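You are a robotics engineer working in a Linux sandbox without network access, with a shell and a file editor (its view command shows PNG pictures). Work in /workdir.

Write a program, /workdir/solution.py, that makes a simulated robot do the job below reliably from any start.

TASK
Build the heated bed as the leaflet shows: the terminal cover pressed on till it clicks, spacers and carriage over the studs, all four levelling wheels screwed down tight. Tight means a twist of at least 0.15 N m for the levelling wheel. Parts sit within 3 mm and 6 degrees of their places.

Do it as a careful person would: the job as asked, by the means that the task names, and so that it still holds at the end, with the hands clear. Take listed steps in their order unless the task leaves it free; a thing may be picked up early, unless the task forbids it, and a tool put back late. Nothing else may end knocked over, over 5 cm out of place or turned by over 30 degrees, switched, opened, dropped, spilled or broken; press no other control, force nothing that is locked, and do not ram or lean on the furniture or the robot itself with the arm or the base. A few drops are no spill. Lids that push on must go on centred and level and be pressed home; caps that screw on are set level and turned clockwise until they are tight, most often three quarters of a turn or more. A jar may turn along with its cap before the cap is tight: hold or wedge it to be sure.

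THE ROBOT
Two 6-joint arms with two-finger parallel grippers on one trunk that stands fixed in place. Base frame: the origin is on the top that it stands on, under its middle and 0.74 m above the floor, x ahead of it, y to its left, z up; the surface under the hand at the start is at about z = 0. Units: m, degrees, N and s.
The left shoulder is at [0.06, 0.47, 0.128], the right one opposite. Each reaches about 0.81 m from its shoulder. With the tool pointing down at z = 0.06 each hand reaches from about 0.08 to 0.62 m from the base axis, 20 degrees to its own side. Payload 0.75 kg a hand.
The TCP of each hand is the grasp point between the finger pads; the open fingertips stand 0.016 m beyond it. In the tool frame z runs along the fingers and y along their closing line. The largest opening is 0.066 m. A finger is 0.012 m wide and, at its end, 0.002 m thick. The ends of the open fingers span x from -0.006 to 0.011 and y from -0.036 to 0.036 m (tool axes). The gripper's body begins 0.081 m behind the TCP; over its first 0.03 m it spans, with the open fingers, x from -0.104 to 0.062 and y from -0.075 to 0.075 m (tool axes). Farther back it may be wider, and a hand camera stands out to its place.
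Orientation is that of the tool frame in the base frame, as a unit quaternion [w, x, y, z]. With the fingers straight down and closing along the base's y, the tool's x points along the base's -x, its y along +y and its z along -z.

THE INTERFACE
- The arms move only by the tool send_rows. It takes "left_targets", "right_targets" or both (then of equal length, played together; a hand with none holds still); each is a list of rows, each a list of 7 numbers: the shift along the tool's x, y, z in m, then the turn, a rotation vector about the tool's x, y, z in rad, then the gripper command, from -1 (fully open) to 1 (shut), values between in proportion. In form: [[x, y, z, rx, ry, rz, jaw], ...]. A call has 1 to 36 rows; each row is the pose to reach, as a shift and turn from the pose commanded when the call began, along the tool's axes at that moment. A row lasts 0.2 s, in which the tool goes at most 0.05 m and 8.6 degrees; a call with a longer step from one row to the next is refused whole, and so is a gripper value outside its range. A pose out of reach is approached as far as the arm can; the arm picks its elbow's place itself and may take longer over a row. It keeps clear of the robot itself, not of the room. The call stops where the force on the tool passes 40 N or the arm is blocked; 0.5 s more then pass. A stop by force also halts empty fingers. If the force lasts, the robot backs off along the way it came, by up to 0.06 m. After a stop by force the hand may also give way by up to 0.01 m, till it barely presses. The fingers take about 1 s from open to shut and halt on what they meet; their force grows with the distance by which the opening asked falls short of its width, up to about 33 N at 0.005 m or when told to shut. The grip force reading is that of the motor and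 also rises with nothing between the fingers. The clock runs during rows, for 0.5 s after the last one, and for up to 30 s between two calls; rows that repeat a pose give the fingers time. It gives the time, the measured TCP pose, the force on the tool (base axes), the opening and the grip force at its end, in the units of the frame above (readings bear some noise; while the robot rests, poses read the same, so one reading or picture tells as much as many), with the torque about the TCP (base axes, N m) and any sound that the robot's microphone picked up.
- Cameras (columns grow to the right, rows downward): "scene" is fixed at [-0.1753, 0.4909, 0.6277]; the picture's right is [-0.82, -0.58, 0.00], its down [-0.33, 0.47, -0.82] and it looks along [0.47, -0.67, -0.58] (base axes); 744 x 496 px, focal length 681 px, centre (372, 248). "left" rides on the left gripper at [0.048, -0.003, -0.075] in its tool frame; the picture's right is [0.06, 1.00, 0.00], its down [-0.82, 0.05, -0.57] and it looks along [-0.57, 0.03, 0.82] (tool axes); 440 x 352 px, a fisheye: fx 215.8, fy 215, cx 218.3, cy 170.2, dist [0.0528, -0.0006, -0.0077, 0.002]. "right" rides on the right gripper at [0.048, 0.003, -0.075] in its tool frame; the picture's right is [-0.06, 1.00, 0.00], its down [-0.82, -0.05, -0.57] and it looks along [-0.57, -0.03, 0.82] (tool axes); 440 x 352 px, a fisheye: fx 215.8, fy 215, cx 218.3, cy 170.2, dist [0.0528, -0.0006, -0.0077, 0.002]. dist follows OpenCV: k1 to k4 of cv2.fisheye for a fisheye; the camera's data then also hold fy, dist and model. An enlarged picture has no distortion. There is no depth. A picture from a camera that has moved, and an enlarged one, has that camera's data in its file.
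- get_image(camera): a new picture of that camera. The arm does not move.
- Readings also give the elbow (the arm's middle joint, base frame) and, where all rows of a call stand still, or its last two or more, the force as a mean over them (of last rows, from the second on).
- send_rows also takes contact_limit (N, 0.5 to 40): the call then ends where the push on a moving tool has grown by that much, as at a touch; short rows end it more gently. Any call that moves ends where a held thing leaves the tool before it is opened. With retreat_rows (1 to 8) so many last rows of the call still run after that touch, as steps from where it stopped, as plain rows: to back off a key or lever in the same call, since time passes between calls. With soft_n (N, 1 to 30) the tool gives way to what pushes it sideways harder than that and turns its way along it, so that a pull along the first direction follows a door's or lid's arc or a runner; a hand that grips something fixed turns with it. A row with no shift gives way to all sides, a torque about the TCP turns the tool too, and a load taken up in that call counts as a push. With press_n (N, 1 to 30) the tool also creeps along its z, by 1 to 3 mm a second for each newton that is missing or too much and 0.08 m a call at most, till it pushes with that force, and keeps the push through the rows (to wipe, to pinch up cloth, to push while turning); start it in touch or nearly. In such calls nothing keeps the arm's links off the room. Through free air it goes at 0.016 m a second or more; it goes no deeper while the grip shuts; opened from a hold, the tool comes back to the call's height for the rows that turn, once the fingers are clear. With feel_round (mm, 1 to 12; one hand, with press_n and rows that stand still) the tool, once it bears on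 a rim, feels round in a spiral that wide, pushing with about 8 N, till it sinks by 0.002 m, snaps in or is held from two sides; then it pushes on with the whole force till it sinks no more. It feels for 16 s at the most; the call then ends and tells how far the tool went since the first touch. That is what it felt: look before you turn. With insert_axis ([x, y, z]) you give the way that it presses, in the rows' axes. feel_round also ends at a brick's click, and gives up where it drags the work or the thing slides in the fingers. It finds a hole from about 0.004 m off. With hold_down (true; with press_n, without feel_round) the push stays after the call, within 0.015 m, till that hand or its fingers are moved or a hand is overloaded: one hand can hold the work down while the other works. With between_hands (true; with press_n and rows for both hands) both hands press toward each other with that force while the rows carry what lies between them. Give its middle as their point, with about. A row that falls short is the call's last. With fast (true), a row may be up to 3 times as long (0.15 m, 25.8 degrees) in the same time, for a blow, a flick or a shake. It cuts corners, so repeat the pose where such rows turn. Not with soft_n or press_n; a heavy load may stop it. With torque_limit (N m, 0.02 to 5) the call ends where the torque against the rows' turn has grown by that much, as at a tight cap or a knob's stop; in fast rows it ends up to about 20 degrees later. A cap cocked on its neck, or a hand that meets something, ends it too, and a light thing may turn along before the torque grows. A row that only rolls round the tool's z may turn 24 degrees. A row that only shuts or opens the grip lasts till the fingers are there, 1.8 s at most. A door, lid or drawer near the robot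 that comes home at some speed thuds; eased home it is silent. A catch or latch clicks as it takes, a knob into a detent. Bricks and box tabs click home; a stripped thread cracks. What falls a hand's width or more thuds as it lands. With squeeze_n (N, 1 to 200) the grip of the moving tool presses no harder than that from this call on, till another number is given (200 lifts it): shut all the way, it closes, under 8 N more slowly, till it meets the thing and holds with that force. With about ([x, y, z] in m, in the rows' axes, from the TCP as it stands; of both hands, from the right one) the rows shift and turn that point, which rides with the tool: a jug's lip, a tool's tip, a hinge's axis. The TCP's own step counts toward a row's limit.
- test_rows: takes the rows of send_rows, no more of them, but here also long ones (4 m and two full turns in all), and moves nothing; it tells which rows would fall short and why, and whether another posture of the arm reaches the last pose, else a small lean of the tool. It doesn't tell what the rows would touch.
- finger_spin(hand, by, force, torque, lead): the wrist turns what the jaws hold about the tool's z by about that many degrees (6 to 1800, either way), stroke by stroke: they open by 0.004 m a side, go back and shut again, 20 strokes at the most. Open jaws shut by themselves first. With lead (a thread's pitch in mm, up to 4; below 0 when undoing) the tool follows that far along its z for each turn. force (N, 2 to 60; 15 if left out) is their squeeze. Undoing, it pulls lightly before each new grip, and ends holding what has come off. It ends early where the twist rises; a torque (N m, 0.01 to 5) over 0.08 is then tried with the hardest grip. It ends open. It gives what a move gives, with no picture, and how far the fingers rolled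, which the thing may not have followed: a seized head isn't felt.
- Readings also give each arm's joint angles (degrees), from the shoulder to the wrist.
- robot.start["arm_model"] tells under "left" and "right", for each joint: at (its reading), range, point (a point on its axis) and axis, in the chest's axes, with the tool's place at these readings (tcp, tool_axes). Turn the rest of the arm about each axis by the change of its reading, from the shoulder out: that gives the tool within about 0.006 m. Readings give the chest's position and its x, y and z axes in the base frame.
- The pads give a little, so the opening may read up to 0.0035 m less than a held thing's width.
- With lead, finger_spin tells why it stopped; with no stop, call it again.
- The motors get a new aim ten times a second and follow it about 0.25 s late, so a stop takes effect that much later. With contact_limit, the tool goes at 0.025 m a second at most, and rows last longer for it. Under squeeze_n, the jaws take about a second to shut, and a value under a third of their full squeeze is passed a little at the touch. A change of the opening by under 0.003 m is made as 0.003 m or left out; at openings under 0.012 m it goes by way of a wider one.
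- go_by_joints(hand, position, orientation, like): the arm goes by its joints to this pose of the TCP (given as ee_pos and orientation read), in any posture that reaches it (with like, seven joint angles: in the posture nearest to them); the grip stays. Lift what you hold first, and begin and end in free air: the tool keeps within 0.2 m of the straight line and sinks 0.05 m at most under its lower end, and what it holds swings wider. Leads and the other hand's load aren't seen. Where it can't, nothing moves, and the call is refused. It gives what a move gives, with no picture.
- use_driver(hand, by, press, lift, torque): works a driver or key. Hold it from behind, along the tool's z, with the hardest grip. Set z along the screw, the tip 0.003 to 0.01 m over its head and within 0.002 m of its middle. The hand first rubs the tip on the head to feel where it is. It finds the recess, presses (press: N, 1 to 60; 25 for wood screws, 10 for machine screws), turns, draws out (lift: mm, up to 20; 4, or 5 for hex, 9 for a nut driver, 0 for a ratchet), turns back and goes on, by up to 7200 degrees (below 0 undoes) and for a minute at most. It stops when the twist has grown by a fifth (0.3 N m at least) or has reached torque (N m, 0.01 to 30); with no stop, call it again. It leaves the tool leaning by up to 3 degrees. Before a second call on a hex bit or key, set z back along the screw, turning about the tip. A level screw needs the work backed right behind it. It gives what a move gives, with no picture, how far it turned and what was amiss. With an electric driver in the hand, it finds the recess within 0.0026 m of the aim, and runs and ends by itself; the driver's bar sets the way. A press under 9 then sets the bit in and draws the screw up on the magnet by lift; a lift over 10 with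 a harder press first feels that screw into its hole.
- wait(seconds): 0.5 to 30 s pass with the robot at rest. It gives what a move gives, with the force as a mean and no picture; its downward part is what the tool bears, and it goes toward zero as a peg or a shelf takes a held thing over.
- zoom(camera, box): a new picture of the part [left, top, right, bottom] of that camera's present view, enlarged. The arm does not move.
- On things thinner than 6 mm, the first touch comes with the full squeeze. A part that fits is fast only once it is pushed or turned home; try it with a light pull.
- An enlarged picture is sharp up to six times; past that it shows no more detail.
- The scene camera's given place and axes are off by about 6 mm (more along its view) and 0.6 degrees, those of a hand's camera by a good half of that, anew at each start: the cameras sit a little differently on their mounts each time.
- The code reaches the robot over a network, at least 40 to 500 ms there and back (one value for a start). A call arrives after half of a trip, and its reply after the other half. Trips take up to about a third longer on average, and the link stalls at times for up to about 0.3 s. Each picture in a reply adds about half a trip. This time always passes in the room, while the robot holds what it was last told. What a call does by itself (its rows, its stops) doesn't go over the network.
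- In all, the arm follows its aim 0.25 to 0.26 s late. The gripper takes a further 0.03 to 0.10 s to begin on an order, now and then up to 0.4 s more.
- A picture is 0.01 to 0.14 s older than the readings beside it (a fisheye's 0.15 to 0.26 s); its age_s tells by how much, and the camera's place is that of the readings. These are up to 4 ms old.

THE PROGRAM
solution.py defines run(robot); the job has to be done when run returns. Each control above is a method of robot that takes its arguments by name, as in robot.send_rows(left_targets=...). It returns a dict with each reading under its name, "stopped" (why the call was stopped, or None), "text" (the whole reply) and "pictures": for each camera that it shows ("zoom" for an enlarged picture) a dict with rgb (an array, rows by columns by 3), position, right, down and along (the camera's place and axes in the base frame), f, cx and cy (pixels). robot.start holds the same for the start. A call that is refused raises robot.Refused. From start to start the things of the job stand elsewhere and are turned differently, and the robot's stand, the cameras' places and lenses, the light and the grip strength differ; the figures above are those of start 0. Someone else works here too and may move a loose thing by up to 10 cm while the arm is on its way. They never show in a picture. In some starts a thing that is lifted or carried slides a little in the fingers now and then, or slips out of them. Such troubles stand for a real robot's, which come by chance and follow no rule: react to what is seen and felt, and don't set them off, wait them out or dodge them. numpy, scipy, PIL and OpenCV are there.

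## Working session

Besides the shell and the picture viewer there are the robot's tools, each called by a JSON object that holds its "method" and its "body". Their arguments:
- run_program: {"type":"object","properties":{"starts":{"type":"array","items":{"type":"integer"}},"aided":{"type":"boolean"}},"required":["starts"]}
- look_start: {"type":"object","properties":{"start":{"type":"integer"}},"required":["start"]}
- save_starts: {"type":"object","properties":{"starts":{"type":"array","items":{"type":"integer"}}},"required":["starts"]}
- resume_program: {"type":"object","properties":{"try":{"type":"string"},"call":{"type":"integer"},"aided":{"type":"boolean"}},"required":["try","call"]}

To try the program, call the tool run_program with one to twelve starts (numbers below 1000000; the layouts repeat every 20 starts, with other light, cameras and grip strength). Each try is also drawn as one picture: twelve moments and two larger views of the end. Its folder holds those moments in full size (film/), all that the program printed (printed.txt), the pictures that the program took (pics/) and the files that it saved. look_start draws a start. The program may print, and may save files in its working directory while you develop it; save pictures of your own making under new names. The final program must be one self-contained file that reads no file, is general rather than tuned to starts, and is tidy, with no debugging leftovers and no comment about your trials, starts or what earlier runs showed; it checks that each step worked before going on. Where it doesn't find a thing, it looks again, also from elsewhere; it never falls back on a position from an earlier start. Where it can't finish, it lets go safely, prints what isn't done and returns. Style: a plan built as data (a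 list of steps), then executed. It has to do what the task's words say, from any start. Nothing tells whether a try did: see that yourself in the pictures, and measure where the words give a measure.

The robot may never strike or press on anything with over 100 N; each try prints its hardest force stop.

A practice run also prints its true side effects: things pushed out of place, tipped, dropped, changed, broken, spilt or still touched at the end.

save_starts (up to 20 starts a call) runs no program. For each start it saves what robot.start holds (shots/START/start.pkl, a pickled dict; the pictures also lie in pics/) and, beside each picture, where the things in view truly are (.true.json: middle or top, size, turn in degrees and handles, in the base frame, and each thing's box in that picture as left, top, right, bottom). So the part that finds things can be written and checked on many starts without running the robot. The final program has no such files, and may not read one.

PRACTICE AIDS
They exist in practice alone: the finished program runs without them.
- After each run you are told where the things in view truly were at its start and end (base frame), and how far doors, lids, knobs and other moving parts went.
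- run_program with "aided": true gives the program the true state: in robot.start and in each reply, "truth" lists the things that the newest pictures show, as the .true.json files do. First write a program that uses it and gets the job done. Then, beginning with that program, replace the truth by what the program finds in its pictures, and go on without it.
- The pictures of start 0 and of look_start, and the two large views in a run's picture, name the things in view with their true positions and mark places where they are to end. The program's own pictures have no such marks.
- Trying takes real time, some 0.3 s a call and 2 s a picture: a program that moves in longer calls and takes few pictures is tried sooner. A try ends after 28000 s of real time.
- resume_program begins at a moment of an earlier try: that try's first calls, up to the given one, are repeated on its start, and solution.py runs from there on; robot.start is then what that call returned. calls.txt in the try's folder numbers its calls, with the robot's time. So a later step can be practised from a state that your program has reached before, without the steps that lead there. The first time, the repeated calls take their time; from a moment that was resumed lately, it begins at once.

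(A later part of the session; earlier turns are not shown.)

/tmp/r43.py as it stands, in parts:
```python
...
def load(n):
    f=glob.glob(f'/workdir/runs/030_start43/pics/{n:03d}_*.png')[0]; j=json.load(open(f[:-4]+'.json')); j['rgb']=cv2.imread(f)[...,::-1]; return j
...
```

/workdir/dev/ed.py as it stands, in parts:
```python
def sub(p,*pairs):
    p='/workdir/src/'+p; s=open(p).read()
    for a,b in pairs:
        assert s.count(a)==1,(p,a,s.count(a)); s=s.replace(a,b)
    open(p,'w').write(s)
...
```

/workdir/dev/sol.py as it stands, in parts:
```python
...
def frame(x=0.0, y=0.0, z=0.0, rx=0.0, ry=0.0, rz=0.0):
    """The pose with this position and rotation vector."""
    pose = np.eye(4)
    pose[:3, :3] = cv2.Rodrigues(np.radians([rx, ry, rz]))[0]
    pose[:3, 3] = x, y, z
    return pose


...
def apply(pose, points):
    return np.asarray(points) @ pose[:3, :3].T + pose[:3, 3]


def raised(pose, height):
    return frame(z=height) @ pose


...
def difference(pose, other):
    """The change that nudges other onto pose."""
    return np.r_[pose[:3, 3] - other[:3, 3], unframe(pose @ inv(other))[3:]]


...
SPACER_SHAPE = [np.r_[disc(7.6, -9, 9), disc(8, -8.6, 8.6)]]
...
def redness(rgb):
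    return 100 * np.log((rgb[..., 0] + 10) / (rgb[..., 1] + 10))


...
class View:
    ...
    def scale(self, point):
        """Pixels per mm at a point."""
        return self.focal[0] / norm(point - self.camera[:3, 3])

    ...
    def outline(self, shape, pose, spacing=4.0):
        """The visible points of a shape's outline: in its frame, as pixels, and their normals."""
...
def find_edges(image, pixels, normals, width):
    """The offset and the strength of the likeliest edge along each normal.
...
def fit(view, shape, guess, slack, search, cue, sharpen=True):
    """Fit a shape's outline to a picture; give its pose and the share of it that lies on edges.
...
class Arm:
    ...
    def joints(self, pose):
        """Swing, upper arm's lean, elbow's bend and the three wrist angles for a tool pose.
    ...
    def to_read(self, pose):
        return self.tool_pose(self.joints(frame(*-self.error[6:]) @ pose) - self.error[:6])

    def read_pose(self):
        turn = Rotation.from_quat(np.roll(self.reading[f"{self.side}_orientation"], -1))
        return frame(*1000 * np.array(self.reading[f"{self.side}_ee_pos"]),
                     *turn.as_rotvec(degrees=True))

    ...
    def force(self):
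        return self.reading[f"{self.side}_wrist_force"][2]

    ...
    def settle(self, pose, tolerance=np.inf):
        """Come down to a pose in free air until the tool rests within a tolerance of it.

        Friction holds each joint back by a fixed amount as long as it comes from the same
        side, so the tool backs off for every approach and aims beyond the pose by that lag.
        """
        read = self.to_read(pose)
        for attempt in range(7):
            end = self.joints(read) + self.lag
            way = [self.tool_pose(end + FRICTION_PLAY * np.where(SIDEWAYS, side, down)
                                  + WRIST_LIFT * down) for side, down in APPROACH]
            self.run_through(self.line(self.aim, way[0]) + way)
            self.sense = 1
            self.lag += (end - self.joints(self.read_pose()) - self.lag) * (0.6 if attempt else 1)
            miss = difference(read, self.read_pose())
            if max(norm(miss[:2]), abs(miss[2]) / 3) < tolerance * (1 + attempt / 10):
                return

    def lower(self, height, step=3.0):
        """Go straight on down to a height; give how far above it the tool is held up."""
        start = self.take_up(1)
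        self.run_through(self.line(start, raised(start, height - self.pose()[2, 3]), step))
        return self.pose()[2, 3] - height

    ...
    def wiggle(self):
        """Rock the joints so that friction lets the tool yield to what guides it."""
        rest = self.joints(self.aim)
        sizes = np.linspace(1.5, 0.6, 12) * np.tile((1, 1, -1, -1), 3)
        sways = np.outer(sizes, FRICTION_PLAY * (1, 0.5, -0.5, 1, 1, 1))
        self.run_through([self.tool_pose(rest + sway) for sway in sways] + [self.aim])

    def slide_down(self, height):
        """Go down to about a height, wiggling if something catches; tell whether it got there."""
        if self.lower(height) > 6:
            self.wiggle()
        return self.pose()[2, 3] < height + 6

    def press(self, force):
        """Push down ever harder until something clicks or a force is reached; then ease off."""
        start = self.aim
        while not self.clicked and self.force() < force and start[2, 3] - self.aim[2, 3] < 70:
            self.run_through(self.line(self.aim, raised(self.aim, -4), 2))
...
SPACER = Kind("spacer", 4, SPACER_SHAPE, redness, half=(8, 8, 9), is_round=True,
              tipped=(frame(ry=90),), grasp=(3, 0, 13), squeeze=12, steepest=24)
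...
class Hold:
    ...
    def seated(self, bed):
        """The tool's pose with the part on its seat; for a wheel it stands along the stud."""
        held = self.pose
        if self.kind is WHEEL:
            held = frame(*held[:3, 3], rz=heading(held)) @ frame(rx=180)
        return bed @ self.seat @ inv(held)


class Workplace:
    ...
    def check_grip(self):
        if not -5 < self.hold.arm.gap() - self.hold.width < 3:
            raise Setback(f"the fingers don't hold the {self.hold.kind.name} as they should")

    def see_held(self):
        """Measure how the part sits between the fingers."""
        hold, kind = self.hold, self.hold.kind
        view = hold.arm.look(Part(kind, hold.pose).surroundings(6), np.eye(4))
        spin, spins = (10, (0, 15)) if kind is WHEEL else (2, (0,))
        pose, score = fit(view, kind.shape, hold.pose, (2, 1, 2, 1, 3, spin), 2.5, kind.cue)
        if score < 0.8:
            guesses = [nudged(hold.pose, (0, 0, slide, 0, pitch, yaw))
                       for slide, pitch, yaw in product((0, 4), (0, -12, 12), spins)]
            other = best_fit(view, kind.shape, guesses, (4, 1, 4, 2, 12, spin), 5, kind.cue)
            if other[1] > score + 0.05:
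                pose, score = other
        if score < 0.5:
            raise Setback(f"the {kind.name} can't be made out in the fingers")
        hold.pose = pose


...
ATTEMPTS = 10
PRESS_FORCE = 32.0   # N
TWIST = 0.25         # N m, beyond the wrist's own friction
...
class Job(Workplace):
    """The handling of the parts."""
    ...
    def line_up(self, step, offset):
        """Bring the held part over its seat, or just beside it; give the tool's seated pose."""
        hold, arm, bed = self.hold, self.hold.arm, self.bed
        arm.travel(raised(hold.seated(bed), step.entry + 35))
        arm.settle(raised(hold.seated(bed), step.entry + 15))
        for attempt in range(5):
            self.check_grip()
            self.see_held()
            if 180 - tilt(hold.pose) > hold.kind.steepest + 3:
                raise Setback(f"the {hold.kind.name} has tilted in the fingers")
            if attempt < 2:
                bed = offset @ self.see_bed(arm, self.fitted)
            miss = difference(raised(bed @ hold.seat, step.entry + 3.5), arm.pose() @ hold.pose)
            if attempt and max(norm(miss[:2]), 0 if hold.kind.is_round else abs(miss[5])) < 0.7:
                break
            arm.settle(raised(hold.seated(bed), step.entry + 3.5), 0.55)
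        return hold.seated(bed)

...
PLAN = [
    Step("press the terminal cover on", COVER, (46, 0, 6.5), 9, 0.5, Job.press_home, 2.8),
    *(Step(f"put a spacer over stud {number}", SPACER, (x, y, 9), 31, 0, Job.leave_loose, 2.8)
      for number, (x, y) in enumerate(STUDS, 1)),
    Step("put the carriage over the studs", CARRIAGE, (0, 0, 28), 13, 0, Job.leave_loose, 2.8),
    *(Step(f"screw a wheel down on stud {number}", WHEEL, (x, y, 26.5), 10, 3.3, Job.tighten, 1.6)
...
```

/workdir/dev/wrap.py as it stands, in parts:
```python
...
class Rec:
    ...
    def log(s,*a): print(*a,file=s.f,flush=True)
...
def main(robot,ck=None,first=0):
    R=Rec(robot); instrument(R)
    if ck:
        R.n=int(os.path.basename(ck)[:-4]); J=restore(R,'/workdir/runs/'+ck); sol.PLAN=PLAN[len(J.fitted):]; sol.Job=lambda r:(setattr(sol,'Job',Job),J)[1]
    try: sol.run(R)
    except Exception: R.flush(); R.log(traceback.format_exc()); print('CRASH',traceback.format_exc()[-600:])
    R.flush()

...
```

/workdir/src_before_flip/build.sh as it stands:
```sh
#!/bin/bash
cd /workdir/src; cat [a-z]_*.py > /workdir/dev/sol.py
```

{"method": "resume_program", "body": {"try": "030_start43", "call": 275, "aided": true}}

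```text
start 43: the program crashed; ended at 519 s after 1 calls; force stops 0; side effects: hb carriage is still touched; hb carriage does not stay where it was left; picture: runs/033_start43/film.png
truly, at the start (base frame, m): silicone spacer middle [0.301, 0.223, 0.009], turned 175.0 degrees; silicone spacer middle [0.25, -0.061, 0.019], turned -4.0 degrees; silicone spacer middle [0.203, 0.128, 0.009], turned 62.0 degrees; silicone spacer middle [0.184, -0.183, 0.009], turned 31.0 degrees; bed carriage middle [0.39, 0.12, 0.019], turned -84.0 degrees; terminal cover middle [0.245, -0.237, 0.017], turned -173.0 degrees; levelling wheel middle [0.335, -0.172, 0.016], turned 56.0 degrees; levelling wheel middle [0.318, -0.28, 0.016], turned -67.0 degrees; levelling wheel middle [0.452, -0.202, 0.016], turned -81.0 degrees; levelling wheel middle [0.452, -0.13, 0.016], turned -33.0 degrees; heated bed middle [0.35, -0.06, 0.027], turned -90.0 degrees; bed kit board middle [0.35, -0.06, 0.008], turned -90.0 degrees; heated bed leaflet middle [0.617, -0.04, 0.133], turned -84.0 degrees; folded teal t-shirt middle [0.322, -0.5, 0.052], turned -90.0 degrees; folded teal t-shirt middle [0.333, -0.501, 0.031], turned -89.0 degrees; folded teal t-shirt middle [0.324, -0.498, 0.01], turned -91.0 degrees
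truly, at the end (base frame, m): silicone spacer middle [0.392, -0.106, 0.023], turned 47.0 degrees; silicone spacer middle [0.312, -0.106, 0.023], turned 86.0 degrees; silicone spacer middle [0.312, -0.011, 0.023], turned -103.0 degrees; silicone spacer middle [0.391, -0.011, 0.023], turned 11.0 degrees; bed carriage middle [0.354, -0.055, 0.063], turned -90.0 degrees; terminal cover middle [0.398, -0.058, 0.02], turned 90.0 degrees; levelling wheel middle [0.335, -0.172, 0.016], turned 56.0 degrees; levelling wheel middle [0.318, -0.28, 0.016], turned -67.0 degrees; levelling wheel middle [0.452, -0.202, 0.016], turned -81.0 degrees; levelling wheel middle [0.452, -0.13, 0.016], turned -33.0 degrees; heated bed middle [0.352, -0.058, 0.027], turned -90.0 degrees; bed kit board middle [0.35, -0.06, 0.008], turned -90.0 degrees; folded teal t-shirt middle [0.322, -0.5, 0.052], turned -90.0 degrees; heated bed leaflet middle [0.617, -0.04, 0.133], turned -84.0 degrees; folded teal t-shirt middle [0.333, -0.501, 0.031], turned -89.0 degrees; folded teal t-shirt middle [0.324, -0.498, 0.01], turned -91.0 degrees
Traceback (most recent call last):
  File "solution.py", line 4, in run
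    print(cam,r[cam+'_ee_pos'],[(t['name'].split()[-1],t['centre'],t['yaw'],t.get('tilt'),t.get('foot_top_z')) for t in r.get('truth',[]) if t['name'] in('bed carriage','heated bed') or 'spacer' in t['name'] and t['centre'][2]>0.025])
              ~^^^^^^^^^^^^^^^
KeyError: 'right_ee_pos'
```

```bash
cd /workdir && cat > solution.py <<'EOF'
def run(robot):
    for cam in ('right','left','scene'):
        r=robot.get_image(camera=cam)
        print(cam,[(t['name'].split()[-1],t['centre'],t['yaw'],t.get('tilt'),t.get('foot_top_z')) for t in r.get('truth',[]) if t['name'] in('bed carriage','heated bed') or 'spacer' in t['name'] and t['centre'][2]>0.025])
EOF
```

```text
(no output)
```

{"method": "resume_program", "body": {"try": "031_start43", "call": 127, "aided": true}}

```text
start 43: the program ran to its end; ended at 235 s after 3 calls; force stops 0; side effects: hb spacer3 is still touched; picture: runs/034_start43/film.png
truly, at the start (base frame, m): silicone spacer middle [0.301, 0.223, 0.009], turned 175.0 degrees; silicone spacer middle [0.25, -0.061, 0.019], turned -4.0 degrees; silicone spacer middle [0.203, 0.128, 0.009], turned 62.0 degrees; silicone spacer middle [0.184, -0.183, 0.009], turned 31.0 degrees; bed carriage middle [0.39, 0.12, 0.019], turned -84.0 degrees; terminal cover middle [0.245, -0.237, 0.017], turned -173.0 degrees; levelling wheel middle [0.335, -0.172, 0.016], turned 56.0 degrees; levelling wheel middle [0.318, -0.28, 0.016], turned -67.0 degrees; levelling wheel middle [0.452, -0.202, 0.016], turned -81.0 degrees; levelling wheel middle [0.452, -0.13, 0.016], turned -33.0 degrees; heated bed middle [0.35, -0.06, 0.027], turned -90.0 degrees; bed kit board middle [0.35, -0.06, 0.008], turned -90.0 degrees; heated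 bed leaflet middle [0.617, -0.04, 0.133], turned -84.0 degrees; folded teal t-shirt middle [0.322, -0.5, 0.052], turned -90.0 degrees; folded teal t-shirt middle [0.333, -0.501, 0.031], turned -89.0 degrees; folded teal t-shirt middle [0.324, -0.498, 0.01], turned -91.0 degrees
truly, at the end (base frame, m): silicone spacer middle [0.301, 0.223, 0.009], turned 175.0 degrees; silicone spacer middle [0.25, -0.061, 0.019], turned -4.0 degrees; silicone spacer middle [0.203, 0.128, 0.009], turned 62.0 degrees; silicone spacer middle [0.391, -0.012, 0.054], turned 13.0 degrees; bed carriage middle [0.39, 0.12, 0.019], turned -84.0 degrees; terminal cover middle [0.397, -0.059, 0.02], turned 90.0 degrees; levelling wheel middle [0.335, -0.172, 0.016], turned 56.0 degrees; levelling wheel middle [0.452, -0.202, 0.016], turned -81.0 degrees; levelling wheel middle [0.452, -0.13, 0.016], turned -33.0 degrees; heated bed middle [0.351, -0.059, 0.027], turned -90.0 degrees; bed kit board middle [0.35, -0.06, 0.008], turned -90.0 degrees; heated bed leaflet middle [0.617, -0.04, 0.133], turned -84.0 degrees; teal t-shirt middle [0.365, 0.423, 0.039], its own corners (two of the hem, then the upper outer ends) [[0.361, 0.343, 0.006], [0.342, 0.419, 0.005], [0.464, 0.44, 0.005], [0.292, 0.363, 0.007]], the middle of its top edge [0.418, 0.514, 0.005], 17% lying open; washing tub middle [0.375, 0.415, 0.03], turned 0.0 degrees
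right [('spacer', [0.391, -0.011, 0.054], 13.0, 6, [0.044, 0.064]), ('carriage', [0.39, 0.12, 0.019], -84.0, 0, [0.01, 0.027]), ('bed', [0.351, -0.059, 0.027], -90.0, 0, [0.01, 0.044])]
left [('spacer', [0.39, -0.012, 0.054], 13.0, 6, [0.044, 0.064]), ('carriage', [0.39, 0.12, 0.019], -84.0, 0, [0.01, 0.027]), ('bed', [0.351, -0.059, 0.027], -90.0, 0, [0.01, 0.044])]
scene [('spacer', [0.391, -0.012, 0.054], 13.0, 6, [0.044, 0.064]), ('carriage', [0.39, 0.12, 0.019], -84.0, 0, [0.01, 0.027]), ('bed', [0.351, -0.059, 0.027], -90.0, 0, [0.01, 0.044])]
```

{"method": "resume_program", "body": {"try": "030_start43", "call": 275, "aided": true}}

```text
start 43: the program ran to its end; ended at 520 s after 3 calls; force stops 0; side effects: hb carriage is still touched; hb carriage does not stay where it was left; picture: runs/035_start43/film.png
truly, at the start (base frame, m): silicone spacer middle [0.301, 0.223, 0.009], turned 175.0 degrees; silicone spacer middle [0.25, -0.061, 0.019], turned -4.0 degrees; silicone spacer middle [0.203, 0.128, 0.009], turned 62.0 degrees; silicone spacer middle [0.184, -0.183, 0.009], turned 31.0 degrees; bed carriage middle [0.39, 0.12, 0.019], turned -84.0 degrees; terminal cover middle [0.245, -0.237, 0.017], turned -173.0 degrees; levelling wheel middle [0.335, -0.172, 0.016], turned 56.0 degrees; levelling wheel middle [0.318, -0.28, 0.016], turned -67.0 degrees; levelling wheel middle [0.452, -0.202, 0.016], turned -81.0 degrees; levelling wheel middle [0.452, -0.13, 0.016], turned -33.0 degrees; heated bed middle [0.35, -0.06, 0.027], turned -90.0 degrees; bed kit board middle [0.35, -0.06, 0.008], turned -90.0 degrees; heated bed leaflet middle [0.617, -0.04, 0.133], turned -84.0 degrees; folded teal t-shirt middle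 [0.322, -0.5, 0.052], turned -90.0 degrees; folded teal t-shirt middle [0.333, -0.501, 0.031], turned -89.0 degrees; folded teal t-shirt middle [0.324, -0.498, 0.01], turned -91.0 degrees
truly, at the end (base frame, m): silicone spacer middle [0.392, -0.106, 0.023], turned 47.0 degrees; silicone spacer middle [0.312, -0.106, 0.023], turned 86.0 degrees; silicone spacer middle [0.312, -0.011, 0.023], turned -103.0 degrees; silicone spacer middle [0.391, -0.011, 0.023], turned 11.0 degrees; bed carriage middle [0.354, -0.055, 0.063], turned -90.0 degrees; terminal cover middle [0.398, -0.058, 0.02], turned 90.0 degrees; levelling wheel middle [0.335, -0.172, 0.016], turned 56.0 degrees; levelling wheel middle [0.318, -0.28, 0.016], turned -67.0 degrees; levelling wheel middle [0.452, -0.202, 0.016], turned -81.0 degrees; levelling wheel middle [0.452, -0.13, 0.016], turned -33.0 degrees; heated bed middle [0.352, -0.058, 0.027], turned -90.0 degrees; bed kit board middle [0.35, -0.06, 0.008], turned -90.0 degrees; folded teal t-shirt middle [0.322, -0.5, 0.052], turned -90.0 degrees; heated bed leaflet middle [0.617, -0.04, 0.133], turned -84.0 degrees; folded teal t-shirt middle [0.333, -0.501, 0.031], turned -89.0 degrees; folded teal t-shirt middle [0.324, -0.498, 0.01], turned -91.0 degrees
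right [('carriage', [0.354, -0.055, 0.063], -90.0, 1, [0.053, 0.073]), ('bed', [0.352, -0.058, 0.027], -90.0, 0, [0.01, 0.044])]
left [('carriage', [0.354, -0.055, 0.063], -90.0, 1, [0.053, 0.072]), ('bed', [0.352, -0.058, 0.027], -90.0, 0, [0.01, 0.044])]
scene [('carriage', [0.354, -0.055, 0.063], -90.0, 1, [0.053, 0.072]), ('bed', [0.352, -0.058, 0.027], -90.0, 0, [0.01, 0.044])]
```

```bash
cd /workdir && cat > /tmp/st.py <<'EOF'
import sys,re,glob,numpy as np
num=lambda s:np.array([float(x) for x in s.split()])
allu=[];alld=[]
for f in sys.argv[1:]:
    L=open(f).read().split('\n'); P=[]; ctx=''; U=[];D=[]; last=None; N=[]
    for l in L:
        if l.startswith('> '): ctx=l.split()[1]
        m=re.match(r'#(\d+) t=\d+ send_rows ([LR])(\d+) .*?\[(.*?)\] F \[(.*?)\]',l)
        if m: P.append(num(m[4]))
        m=re.search(r'= settle (\d+) \[(.*?)\]',l)
        if m:
            n=int(m[1]); d=num(m[2]); tgt=P[-1]-d[:3]
            if last is not None and last[0]==ctx and ctx in('pick_up','line_up'): U.append(min(p[2]-tgt[2] for p in P[-n:])); N.append(n)
            last=(ctx,len(P))
        elif l.startswith('> '): last=None
        m=re.search(r'= lower (\S+) F (\S+)',l)
        if m and float(m[2])<4 and last and last[1]==len(P)-1:
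            d=P[-1]-P[-2]; D.append((np.hypot(*d[:2]),-d[2],float(m[1])))
    if U:
        D=np.array(D); print(f.split('/')[1],'under',np.sort(U)[:4].round(1),'calls',np.mean(N).round(1),'drift',np.sort(D[:,0])[::-1][:5].round(1),'median',np.median(D[:,0]).round(2),'over',np.median(D[:,1]).round(1)); allu+=U; alld+=list(D)
print(np.percentile(allu,[0,1,5,25,50]).round(1)); D=np.array(alld); print(np.percentile(D[:,0],[50,75,90,97]).round(2))
EOF
python3 /tmp/st.py runs/02[2467]*/log.txt runs/031*/log.txt; n=$(grep -n "line_up carriage" runs/024_start39/log.txt | head -1 | cut -d: -f1); sed -n "$n,$((n+45))p" runs/024_start39/log.txt | grep "^#.*send\|settle" | sed 's/  */ /g' | cut -c1-100
```

```text
022_start11 under [-1.9 -1.7 -1.3 -1.1] calls 2.2 drift [1.7 1.2 1.1 1.  1. ] median 0.51 over 12.3
022_start2 under [-1.  -0.8 -0.6 -0.6] calls 1.8 drift [1.  0.9 0.9 0.9 0.8] median 0.34 over 12.3
022_start5 under [-3.1 -3.  -2.  -1.9] calls 2.7 drift [1.7 1.7 1.7 1.6 1.6] median 0.78 over 11.1
022_start9 under [-1.6 -1.  -1.  -1. ] calls 2.0 drift [1.1 1.1 1.1 1.1 1.1] median 0.61 over 12.0
024_start28 under [-3.5 -2.  -1.8 -1.1] calls 2.2 drift [1.2 1.2 1.1 1.  1. ] median 0.41 over 10.4
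024_start33 under [-3.1 -1.3 -1.2 -1.2] calls 2.2 drift [1.7 1.6 1.3 1.2 1.2] median 0.5 over 11.1
024_start34 under [-2.4 -1.4 -1.2 -1.2] calls 2.1 drift [1.3 1.1 0.9 0.9 0.9] median 0.45 over 10.7
024_start35 under [-3.8 -0.7 -0.6 -0.5] calls 1.5 drift [1.3 1.3 1.3 1.1 1.1] median 0.5 over 11.1
024_start36 under [-4.2 -0.9 -0.8 -0.8] calls 2.0 drift [1.3 1.2 1.  0.9 0.9] median 0.45 over 11.0
024_start39 under [-1.9 -1.2 -1.1 -1.1] calls 1.9 drift [1.7 1.1 0.9 0.8 0.8] median 0.45 over 11.5
026_start24 under [-4.  -3.3 -1.2 -1.1] calls 2.1 drift [1.6 1.4 1.4 1.3 1.1] median 0.5 over 11.5
026_start27 under [-2.1 -2.  -0.7 -0.6] calls 1.7 drift [1.1 0.9 0.7 0.7 0.6] median 0.32 over 11.4
026_start30 under [-1.1 -1.1 -0.9 -0.9] calls 1.9 drift [1.2 1.  0.9 0.9 0.9] median 0.71 over 14.1
026_start32 under [-2.4 -2.2 -1.9 -1.7] calls 2.1 drift [1.8 1.6 1.4 1.2 1.2] median 0.72 over 15.9
027_start30 under [-2.  -1.7 -1.4 -1.3] calls 2.3 drift [2.1 1.8 1.4 1.3 1.2] median 0.45 over 10.2
027_start32 under [-4.3 -3.3 -3.2 -3.2] calls 3.5 drift [1.9 1.4 1.4 1.2 1.2] median 0.47 over 11.4
031_start43 under [-4.2 -3.4 -0.9 -0.9] calls 3.0 drift [0.4 0.3] median 0.32 over 15.4
[-4.3 -3.8 -2.1 -0.8 -0.3]
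[0.5  0.76 1.08 1.35]
#315 t=599 send_rows L18 [349.8 -54.9 104.2] F [-6.6 10.8 -2.3] Tz -0.06 gap 44.1 32.0
#316 t=602 send_rows L8 [354.3 -57.6 83.3] F [ 0.2 -0.9 2. ] Tz -0.07 gap 44.1 32.3
 = settle 1 [ 2.5 0.7 1.9 0.4 -0.6 0.4]
#319 t=605 send_rows L8 [350.4 -57.8 74.8] F [ 0.3 -1.4 0.2] Tz -0.02 gap 44.1 32.7
#320 t=607 send_rows L8 [351.8 -58.8 76.9] F [0.9 0.4 1.4] Tz -0.06 gap 44.1 32.6
#321 t=610 send_rows L8 [352.9 -57.7 75.8] F [ 0.6 -0.8 2.2] Tz -0.02 gap 44.1 32.1
#322 t=612 send_rows L8 [352.4 -58. 76.3] F [ 1.1 -2. 2.1] Tz -0.03 gap 44.1 32.4
#323 t=614 send_rows L8 [351. -58.4 73.9] F [-1. 1.2 1.3] Tz -0.06 gap 44.1 32.4
 = settle 5 [-0.6 -0.3 -1.9 0.4 0.2 -0.1]
#326 t=618 send_rows L8 [351.2 -58. 76. ] F [-0.2 -0.7 0.9] Tz -0.02 gap 44.1 32.9
#327 t=620 send_rows L8 [349.5 -57.8 74.2] F [0. 0.2 1.7] Tz -0.05 gap 44.1 32.2
#328 t=622 send_rows L8 [351.9 -56.2 74.6] F [1.6 0. 2.2] Tz -0.01 gap 44.1 32.4
#329 t=625 send_rows L8 [350.5 -57.9 75.1] F [ 0.3 -0.5 1.6] Tz -0.01 gap 44.1 32.5
 = settle 4 [-0.5 -0.5 0.4 -0.1 -0.1 0. ]
#331 t=628 send_rows L8 [351.2 -56.9 73.9] F [-0.3 1.6 1.5] Tz -0.07 gap 44.1 32.6
#332 t=630 send_rows L8 [351.4 -57.5 74.8] F [ 0.6 -0.9 2.5] Tz -0.02 gap 44.1 32.6
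 = settle 2 [ 0.4 -0. 0.1 -0.2 -0.1 0.1]
#334 t=632 send_rows L5 [352. -57.6 62.5] F [0.7 0.1 2. ] Tz 0.05 gap 44.1 32.0
#335 t=633 send_rows L3 [351.8 -58.1 58.2] F [ 1. -0.1 4.9] Tz 0.07 gap 44.1 32.6
#336 t=634 send_rows L1 [351.8 -58.2 58.2] F [-1.5 4.5 2.8] Tz -0.03 gap 44.1 32.4
#337 t=636 send_rows L3 [351.4 -58.5 58.3] F [ 1.5 -1.1 -0.3] Tz -0.06 gap 58.0 0.1
#338 t=638 send_rows L6 [352.2 -58.8 90.7] F [ 2.2 -0.5 -4.1] Tz -0.03 gap 58.0 0.1
#339 t=639 send_rows L2 [347.8 -57.3 90.2] F [ 7.4 -11.5 0.2] Tz 0.04 gap 58.0 0.0
```

```bash
cd /workdir && cat > /tmp/sp.py <<'EOF'
import sys,re,glob,pickle; sys.path.insert(0,'/workdir/dev')
from wrap import *
def episodes(kind,pat='runs/0[23]*/log.txt'):
    for f in sorted(glob.glob('/workdir/'+pat)):
        if int(f.split('/')[-2][:3])<22: continue
        L=open(f).read().split('\n'); ep=None
        for i,l in enumerate(L):
            m=re.search(r'= plan (\w+) lean (\S+) cost \S+ direct (\w+)',l)
            if m:
                if ep and ep['n']: yield ep
                ep=dict(run=f.split('/')[-2],lean=int(m[2]),direct=m[3]=='True',n=[],gap=[])
            m=re.search(rf'fit#(\d+) {kind} ',l)
            if m and ep and '= see_held' in L[i+1]: ep['n'].append(int(m[1])); ep['gap'].append(float(L[i+1].split()[-1]))
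        if ep and ep['n']: yield ep
def get(run,n):
    v,res=pickle.load(open(f'/workdir/runs/{run}/fits/{n:04d}.pkl','rb')); v.rgb=v.rgb.astype(np.float32); return v,res
if __name__=='__main__':
    rows=[]
    for ep in episodes('spacer'):
        if not ep['direct']: continue
        v,res=get(ep['run'],ep['n'][0]); G=res[0][2]; F=res[0][0][0]
        P=G.copy(); P[:3,3]=F[:3,3]; P[2,3]=G[2,3]; P[0,3]=F[0,3]+(F[2,3]-G[2,3])*0.5
        pts,px,nr=v.outline(SPACER_SHAPE,P); o,s=find_edges(v.rgb,px,nr,5.0); o2,s2=find_edges(redness(v.rgb),px,nr,5.0); sc=v.scale(P[:3,3])
        up=(nr[:,1]<-0.8); dn=nr[:,1]>0.8
        e=[np.median(a[up])/sc+np.median(a[dn])/sc for a in(o,o2)]
        rows.append((ep['lean'],*e,ep['gap'][0],P[0,3]-G[0,3]))
    R=np.array(rows)
    for l in sorted(set(R[:,0])): r=R[R[:,0]==l]; print(l,len(r),'excess,excess(red),gap,dx',np.median(r[:,1:],0),r[:,1:].std(0))
EOF
python3 /tmp/sp.py; grep -n "SPACER_SHAPE =" src/*.py
```

```text
-20.0 7 excess,excess(red),gap,dx [-0.09 -0.17 14.4  -0.68] [0.14 0.14 0.07 1.03]
-10.0 19 excess,excess(red),gap,dx [-0.07 -0.12 14.5  -0.59] [0.13 0.13 0.14 0.65]
0.0 51 excess,excess(red),gap,dx [-0.   -0.09 14.5  -0.63] [0.1  0.13 0.2  0.62]
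src/b_shapes.py:18:SPACER_SHAPE = [np.r_[disc(7.6, -9, 9), disc(8, -8.6, 8.6)]]
```

```bash
cd /workdir && PYTHONPATH=dev python3 - <<'EOF'
from ed import *
sub('g_workplace.py',
("""        pose, score = fit(view, kind.shape, hold.pose, (2, 1, 2, 1, 3, spin), 2.5, kind.cue)
""","""        sway = 0.4 if kind is SPACER else 3   # a spacer's outline hardly tells its pitch
        pose, score = fit(view, kind.shape, hold.pose, (2, 1, 2, 1, sway, spin), 2.5, kind.cue)
"""))
sub('d_arm.py',
("""        read = self.to_read(pose)
        for attempt in range(7):""","""        read, gain = self.to_read(pose), 0.5 if tolerance < np.inf else 1
        for attempt in range(7):"""),
("""            self.lag += (end - self.joints(self.read_pose()) - self.lag) * (0.6 if attempt else 1)
""","""            self.lag += gain * (end - self.joints(self.read_pose()) - self.lag)
"""),
("""        if self.lower(height) > 6:
            self.wiggle()
        return self.pose()[2, 3] < height + 6
""","""        self.lower(height)
        if self.is_caught(height):
            self.wiggle()
        return not self.is_caught(height)

    def is_caught(self, height):
        return self.pose()[2, 3] - height > (4.5 if self.force() > 7 else 6)
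"""))
sub('h_job.py',
("""PRESS_FORCE =""","""HOVER = 8.0          # the clearance for lining a part up, as an approach may end some mm low
PRESS_FORCE ="""),
("""        for attempt in range(5):
            self.check_grip()""","""        for attempt in range(6):
            self.check_grip()"""),
("""            miss = difference(raised(bed @ hold.seat, step.entry + 3.5), arm.pose() @ hold.pose)
""","""            miss = difference(bed @ hold.seat, arm.pose() @ hold.pose)
"""),
("""            arm.settle(raised(hold.seated(bed), step.entry + 3.5), 0.55)
""","""            arm.settle(raised(hold.seated(bed), step.entry + HOVER), 0.55)
            arm.lower(hold.seated(bed)[2, 3] + step.entry + 2.5)
"""))
EOF
./build.sh; awk 'length>100' dev/sol.py
cat > /tmp/sp2.py <<'EOF'
import sys; sys.path.insert(0,'/tmp')
from sp import *
for sway in (3,0.4):
    rows=[]
    for ep in episodes('spacer'):
        if not ep['direct'] or len(ep['n'])<3: continue
        H=G=None
        for n in ep['n'][:4]:
            v,res=get(ep['run'],n)
            if H is None: H=G=res[0][2]
            H,s=fit(v,SPACER_SHAPE,H,(2,1,2,1,sway,2),2.5,redness)
        d=difference(H,G); rows.append((ep['lean'],d[0],d[2],d[4],s))
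    R=np.array(rows)
    for l in sorted(set(R[:,0])): r=R[R[:,0]==l]; print(sway,l,len(r),'dx dz pitch score',np.median(r[:,1:],0),r[:,1:].std(0),r[:,4].min().round(2))
EOF
python3 /tmp/sp2.py
cat > dev/driver_truth.py <<'EOF'
import sys; sys.path.insert(0,'/workdir/dev')
from wrap import *
def run(robot):
    sol.PLAN=PLAN[:6]
    so=Job.slide_on
    def slide_on(self,step,seated):
        R=self.hold.arm.robot; T=R.truth or []
        bed=[t for t in T if t['name']=='heated bed']; key=step.kind.name.split()[-1]
        c=[t for t in T if key in t['name'] and t['centre'][2]>0.028]
        if bed and c:
            c=max(c,key=lambda t:t['centre'][2]); B=frame(*np.array(bed[0]['centre'][:2])*1e3,0,rz=bed[0]['yaw']+90)
            R.log('  = truth',key,(np.array(c['centre'][:2])*1e3-apply(B,step.seat)[:2]).round(1),'foot',c['foot_top_z'][0],'tilt',c['tilt'],'yaw',c['yaw'],bed[0]['yaw'])
        return so(self,step,seated)
    Job.slide_on=slide_on
    main(robot)
EOF
cp dev/driver_truth.py solution.py
```

```text
3 -20.0 2 dx dz pitch score [-0.03 -1.24 -8.16  0.99] [0.65 0.29 0.12 0.01] 0.99
3 -10.0 19 dx dz pitch score [ 0.51 -1.32 -5.46  1.  ] [0.66 0.94 1.98 0.04] 0.84
3 0.0 44 dx dz pitch score [-0.39 -0.15 -0.51  1.  ] [0.45 0.78 0.71 0.03] 0.88
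0.4 -20.0 2 dx dz pitch score [-0.77 -0.2  -0.4   0.98] [0.63 0.3  0.07 0.02] 0.95
0.4 -10.0 19 dx dz pitch score [-0.39  0.22 -0.18  0.98] [0.69 1.12 0.07 0.05] 0.84
0.4 0.0 44 dx dz pitch score [-0.59 -0.01 -0.02  0.99] [0.55 0.95 0.03 0.03] 0.9
```

```bash
cd /workdir && ls && ls dev && md5sum solution.py dev/sol.py dev/candidate_030.py dev/driver_truth.py && cat dev/driver_truth.py
```

```text
build.sh
dev
pics
runs
shots
solution.py
src
src_before_flip
start0
__pycache__
bed0.py
candidate_030.py
dbg.py
driver.py
driver_truth.py
ed.py
fallback_023.py
kin0.py
lg.sh
lib0.py
lu.py
pics.py
plot.py
sheet.py
sm.sh
sol.py
sol_before_flip.py
tw.py
wrap.py
e87d695466f48084a5bc3339cc8faf39  solution.py
0be1f2fb64a5bd7255545e6295aadaed  dev/sol.py
443a4530b9c6de328a929cb1224be8b7  dev/candidate_030.py
e87d695466f48084a5bc3339cc8faf39  dev/driver_truth.py
import sys; sys.path.insert(0,'/workdir/dev')
from wrap import *
def run(robot):
    sol.PLAN=PLAN[:6]
    so=Job.slide_on
    def slide_on(self,step,seated):
        R=self.hold.arm.robot; T=R.truth or []
        bed=[t for t in T if t['name']=='heated bed']; key=step.kind.name.split()[-1]
        c=[t for t in T if key in t['name'] and t['centre'][2]>0.028]
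        if bed and c:
            c=max(c,key=lambda t:t['centre'][2]); B=frame(*np.array(bed[0]['centre'][:2])*1e3,0,rz=bed[0]['yaw']+90)
            R.log('  = truth',key,(np.array(c['centre'][:2])*1e3-apply(B,step.seat)[:2]).round(1),'foot',c['foot_top_z'][0],'tilt',c['tilt'],'yaw',c['yaw'],bed[0]['yaw'])
        return so(self,step,seated)
    Job.slide_on=slide_on
    main(robot)
```

```bash
cd /workdir && cat src/h_job.py
```

```text
# ------------------------------------------------------------------------------- the job

ATTEMPTS = 10
HOVER = 8.0          # the clearance for lining a part up, as an approach may end some mm low
PRESS_FORCE = 32.0   # N
TWIST = 0.25         # N m, beyond the wrist's own friction
WRIST_RANGE = 162.0  # how far the wrist rolls either way
WIND_UP = 40.0       # how far it may roll until a tight wheel's twist is felt
THREAD_TURN = 2500.0   # a wheel that is still loose after this has not taken the thread
WHEEL_GRASP = 15.5   # how far out a wheel is taken again, for the fingertips to clear the carriage


class Job(Workplace):
    """The handling of the parts."""

    def carry_out(self, step):
        """Do a step, trying again after setbacks; tell whether it is done."""
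        self.placed = None
        for _ in range(ATTEMPTS):
            try:
                self.prepare()
                self.empty_hand(step)
                self.fit_part(step)
                return True
            except Setback as setback:
                print(f"{step.name}: {setback}")
        return False

    def fit_part(self, step):
        """Go on with the part that already sits on the seat, or else fetch one."""
        part = self.see_seat(step)[0] if self.placed else None
        if part is None:
            self.fetch(step)
            self.put_on(step)
        try:
            if part:
                self.take_again(part)
                self.slide_on(step, self.hold.seated(self.bed))
            step.fasten(self)
        finally:
            self.let_go()
        part, height = self.see_seat(step)
        if part is None or height > step.tolerance:
            raise Setback(f"the {step.kind.name} is not down on its seat")
        self.fitted.append(Part(step.kind, frame(*step.seat)))

    def see_seat(self, step):
        """The part that sits on a step's seat and how far above it, if there is one."""
        arm, kind = self.use(self.placed.arm), step.kind
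        for turn in (0, 25):
            seat = self.placed.seat @ frame(rz=turn if kind.is_round else 0)
            arm.travel(raised(self.bed @ seat @ inv(self.placed.pose), 40 + turn),
                       self.placed.width + FINGER_ROOM)
            seat = self.see_bed(arm, [*self.fitted, Part(kind, seat)]) @ seat
            view = arm.look(Part(kind, seat).surroundings(9))
            guesses = [seat @ frame(z=height, rz=yaw) for height in (0, 4)
                       for yaw in ((0, 10, 20) if kind is WHEEL else (0,))]
            slack = (0.7, 0.7, 3, 1, 1, 10 if kind is WHEEL else 1)
            pose, score = best_fit(view, kind.shape, guesses, slack, 2.5, kind.cue)
            if score > 0.64 and distance(pose, seat) < 3:
                return Part(kind, pose), pose[2, 3] - seat[2, 3]
        self.placed = None
        self.forget()
        return None, None

    # ---- taking and leaving

    def fetch(self, step):
        """Get a part into a hand so that it can go on its seat, by way of the table if need be."""
        finisher = self.nearest_arm(apply(self.bed, step.seat))
        part = self.choose(step.kind, finisher)
        for detours in range(5):
            part = self.inspect(part)
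            terrain = self.terrain(without=part)
            grip, direct = plan_grip(self.arms, finisher, part, step, terrain, detours)
            self.pick_up(part, grip.arm, grip.tool(part, terrain)[0], grip.width(part.kind))
            if direct:
                return
            part = self.set_down(finisher)
        raise Setback(f"the {step.kind.name} won't stand up")

    def pick_up(self, part, arm, tool, width):
        self.use(arm).travel(raised(above(part, tool, width), 35), width + FINGER_ROOM)
        self.close_on(part, arm, tool, width)
        self.loose.remove(part)
        arm.rise(22)
        self.check_grip()
        self.see_held()

    def take_again(self, part):
        """Shut the fingers on the part that has been put on, with the wrist rolled as it is."""
        arm, tool = self.placed.arm, part.pose @ inv(self.placed.pose)
        if part.kind is WHEEL:
            tool = frame(*part.pose[:3, 3], rz=heading(arm.pose())) @ frame(z=WHEEL_GRASP, rx=180)
        self.close_on(part, arm, tool, self.placed.width)
        self.hold.seat = self.placed.seat
        self.check_grip()
        self.see_held()

    def close_on(self, part, arm, tool, width):
        """Come down over a part, look at it once more and shut the fingers on it."""
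        kind = part.kind
        arm.settle(raised(above(part, tool, width), 10))
        view = arm.look(part.surroundings(10))
        slack = (4, 4, 2, 0.7, 0.7, 3)
        pose, score = max((fit(view, kind.shape, part.pose, slack, search, kind.cue)
                           for search in (3, 7)), key=itemgetter(1))
        if score < 0.6:
            raise Setback(f"the {kind.name} has been moved")
        tool, part.pose = pose @ inv(part.pose) @ tool, pose
        arm.settle(above(part, tool, width), 0.7 if kind is WHEEL else 1.2)
        if arm.lower(tool[2, 3]) > 4.5:
            raise Setback("the fingers have landed on something")
        held = right_way_up(kind, inv(arm.pose()) @ pose)
        held[1, 3] = 0
        self.hold = Hold(arm, kind, held, width)
        arm.set_gap(0, squeeze_n=kind.squeeze)

    def let_go(self):
        if self.hold:
            hold, self.hold = self.hold, None
            hold.arm.shift(hold.arm.pose())
            hold.arm.set_gap(hold.width + FINGER_ROOM)
            hold.arm.rise(35)

    def set_down(self, finisher):
        hold, arm = self.hold, self.hold.arm
        _, tool = best_setting(arm, finisher, hold.kind, hold.pose, hold.width, self.terrain())
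        if tool is None:
            raise Setback(f"there is no room to put the {hold.kind.name} down")
        arm.travel(raised(tool, 40))
        arm.settle(raised(tool, 16))
        arm.lower(tool[2, 3] - 2)
        self.loose.append(Part(hold.kind, tool @ hold.pose))
        self.let_go()
        return self.loose[-1]

    def empty_hand(self, step):
        """Put down what a setback has left in the fingers; if it is gone, forget the table."""
        if self.hold:
            self.hold.arm.rise(10)
            if self.hold.arm.gap() > 4:
                self.placed = None
                self.set_down(self.nearest_arm(apply(self.bed, step.seat)))
            else:
                self.let_go()
                self.forget()

    def withdraw(self, step):
        """Leave the hands empty and clear of the work."""
        with suppress(Setback):
            self.empty_hand(step)
        for action in (self.let_go, *(arm.park for arm in self.arms)):
            with suppress(Setback):
                action()

    # ---- putting on and fastening

    def put_on(self, step):
        """Lower the held part over its studs or the terminal until it rests."""
        hold, arm = self.hold, self.hold.arm
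        _, hold.seat = best_seating(arm, step, hold.pose, hold.width, self.terrain())
        if hold.seat is None:
            raise Setback(f"the {hold.kind.name} sits badly in the fingers")
        inward = (arm.shoulder - self.bed[:3, 3]) * (1, 1, 0)
        for offset in (0, 1.2, -1.2, 0):
            seated = self.line_up(step, frame(*offset * inward / norm(inward)))
            self.placed, arm.clicked = hold, False
            if self.slide_on(step, seated):
                return
            arm.rise(step.entry + 10)
        raise Setback(f"the {step.kind.name} keeps catching")

    def line_up(self, step, offset):
        """Bring the held part over its seat, or just beside it; give the tool's seated pose."""
        hold, arm, bed = self.hold, self.hold.arm, self.bed
        arm.travel(raised(hold.seated(bed), step.entry + 35))
        arm.settle(raised(hold.seated(bed), step.entry + 15))
        for attempt in range(6):
            self.check_grip()
            self.see_held()
            if 180 - tilt(hold.pose) > hold.kind.steepest + 3:
                raise Setback(f"the {hold.kind.name} has tilted in the fingers")
            if attempt < 2:
                bed = offset @ self.see_bed(arm, self.fitted)
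            miss = difference(bed @ hold.seat, arm.pose() @ hold.pose)
            if attempt and max(norm(miss[:2]), 0 if hold.kind.is_round else abs(miss[5])) < 0.7:
                break
            arm.settle(raised(hold.seated(bed), step.entry + HOVER), 0.55)
            arm.lower(hold.seated(bed)[2, 3] + step.entry + 2.5)
        return hold.seated(bed)

    def slide_on(self, step, seated):
        """Slide the held part past where it may catch, then until it rests; tell if it went."""
        arm, resting = self.hold.arm, seated[2, 3] + step.rest - 2.5
        heights = {max(seated[2, 3] + step.entry - 9, resting), resting}
        return all(arm.slide_down(height) for height in sorted(heights, reverse=True)
                   if height < arm.pose()[2, 3])

    def leave_loose(self):
        """A spacer or the carriage only has to lie on what is under it."""

    def press_home(self):
        """Let go of the cover and press on its middle with the shut fingertips till it clicks."""
        arm = self.hold.arm
        tool = arm.pose()
        tool[:3, 3] += apply(tool @ self.hold.pose, (0, 0, 6.5)) - apply(tool, (4, 0, 16))
        self.let_go()
        if not arm.clicked:
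            arm.set_gap(4)
            arm.settle(raised(tool, 10), 1.5)
            arm.lower(tool[2, 3])
            arm.press(PRESS_FORCE)
            arm.rise(25)
        if not arm.clicked:
            raise Setback("the cover has not clicked")

    def tighten(self):
        """Screw the wheel down stroke by stroke, until it is still tight in a fresh grip."""
        arm, was_tight, total = self.hold.arm, False, 0
        for _ in range(14):
            turn, is_tight = self.stroke() if 11 < self.hold.pose[2, 3] < 18 else (0, False)
            if was_tight and is_tight and turn < WIND_UP:
                return
            total = 0 if is_tight else total + turn
            if total > THREAD_TURN:
                self.take_off()
                raise Setback("the wheel finds no thread, so it has to be turned over")
            wheel, was_tight = Part(WHEEL, arm.pose() @ self.hold.pose), is_tight
            self.let_go()
            arm.roll(-LOBE * ((arm.joints(arm.aim)[5] + WRIST_RANGE) // LOBE))
            self.take_again(wheel)
        raise Setback("the wheel does not get tight")

    def take_off(self):
        """Lift the held wheel off its stud and put it down, as one that is upside down."""
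        self.hold.arm.rise(20)
        self.check_grip()
        self.hold.pose, self.placed = self.hold.pose @ frame(rx=180), None
        self.set_down(self.hold.arm)

    def stroke(self):
        """Turn the wheel, feeling for the twist; give how far it went and whether it is tight."""
        arm, turn, twist = self.hold.arm, 0, TWIST
        while arm.joints(arm.aim)[5] < WRIST_RANGE - 17:
            step = 20 if twist < 0.6 * TWIST else 6
            turn, before, twist = turn + step, twist, arm.roll(step, 1) - arm.drag
            self.check_grip()
            if min(before, twist) > TWIST or twist > 1.6 * TWIST:
                return turn, True
        return turn, False


# ------------------------------------------------------------------------------ the plan

@dataclass
class Step:
    name: str
    kind: Kind
    seat: tuple        # where the part's middle ends, in the bed's frame
    entry: float       # how far above that it first meets its studs or the terminal
    rest: float        # how far above that it rests until it is fastened
    fasten: object
    tolerance: float   # how far above its seat it may be seen in the end


PLAN = [
    Step("press the terminal cover on", COVER, (46, 0, 6.5), 9, 0.5, Job.press_home, 2.8),
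    *(Step(f"put a spacer over stud {number}", SPACER, (x, y, 9), 31, 0, Job.leave_loose, 2.8)
      for number, (x, y) in enumerate(STUDS, 1)),
    Step("put the carriage over the studs", CARRIAGE, (0, 0, 28), 13, 0, Job.leave_loose, 2.8),
    *(Step(f"screw a wheel down on stud {number}", WHEEL, (x, y, 26.5), 10, 3.3, Job.tighten, 1.6)
      for number, (x, y) in enumerate(STUDS, 1)),
]


def run(robot):
    job = Job(robot)
    done = list(takewhile(job.carry_out, PLAN))
    job.withdraw(PLAN[min(len(done), len(PLAN) - 1)])
    for step in PLAN[len(done):]:
        print(f"Not done: {step.name}")
    if len(done) == len(PLAN):
        print("The bed is built.")
```

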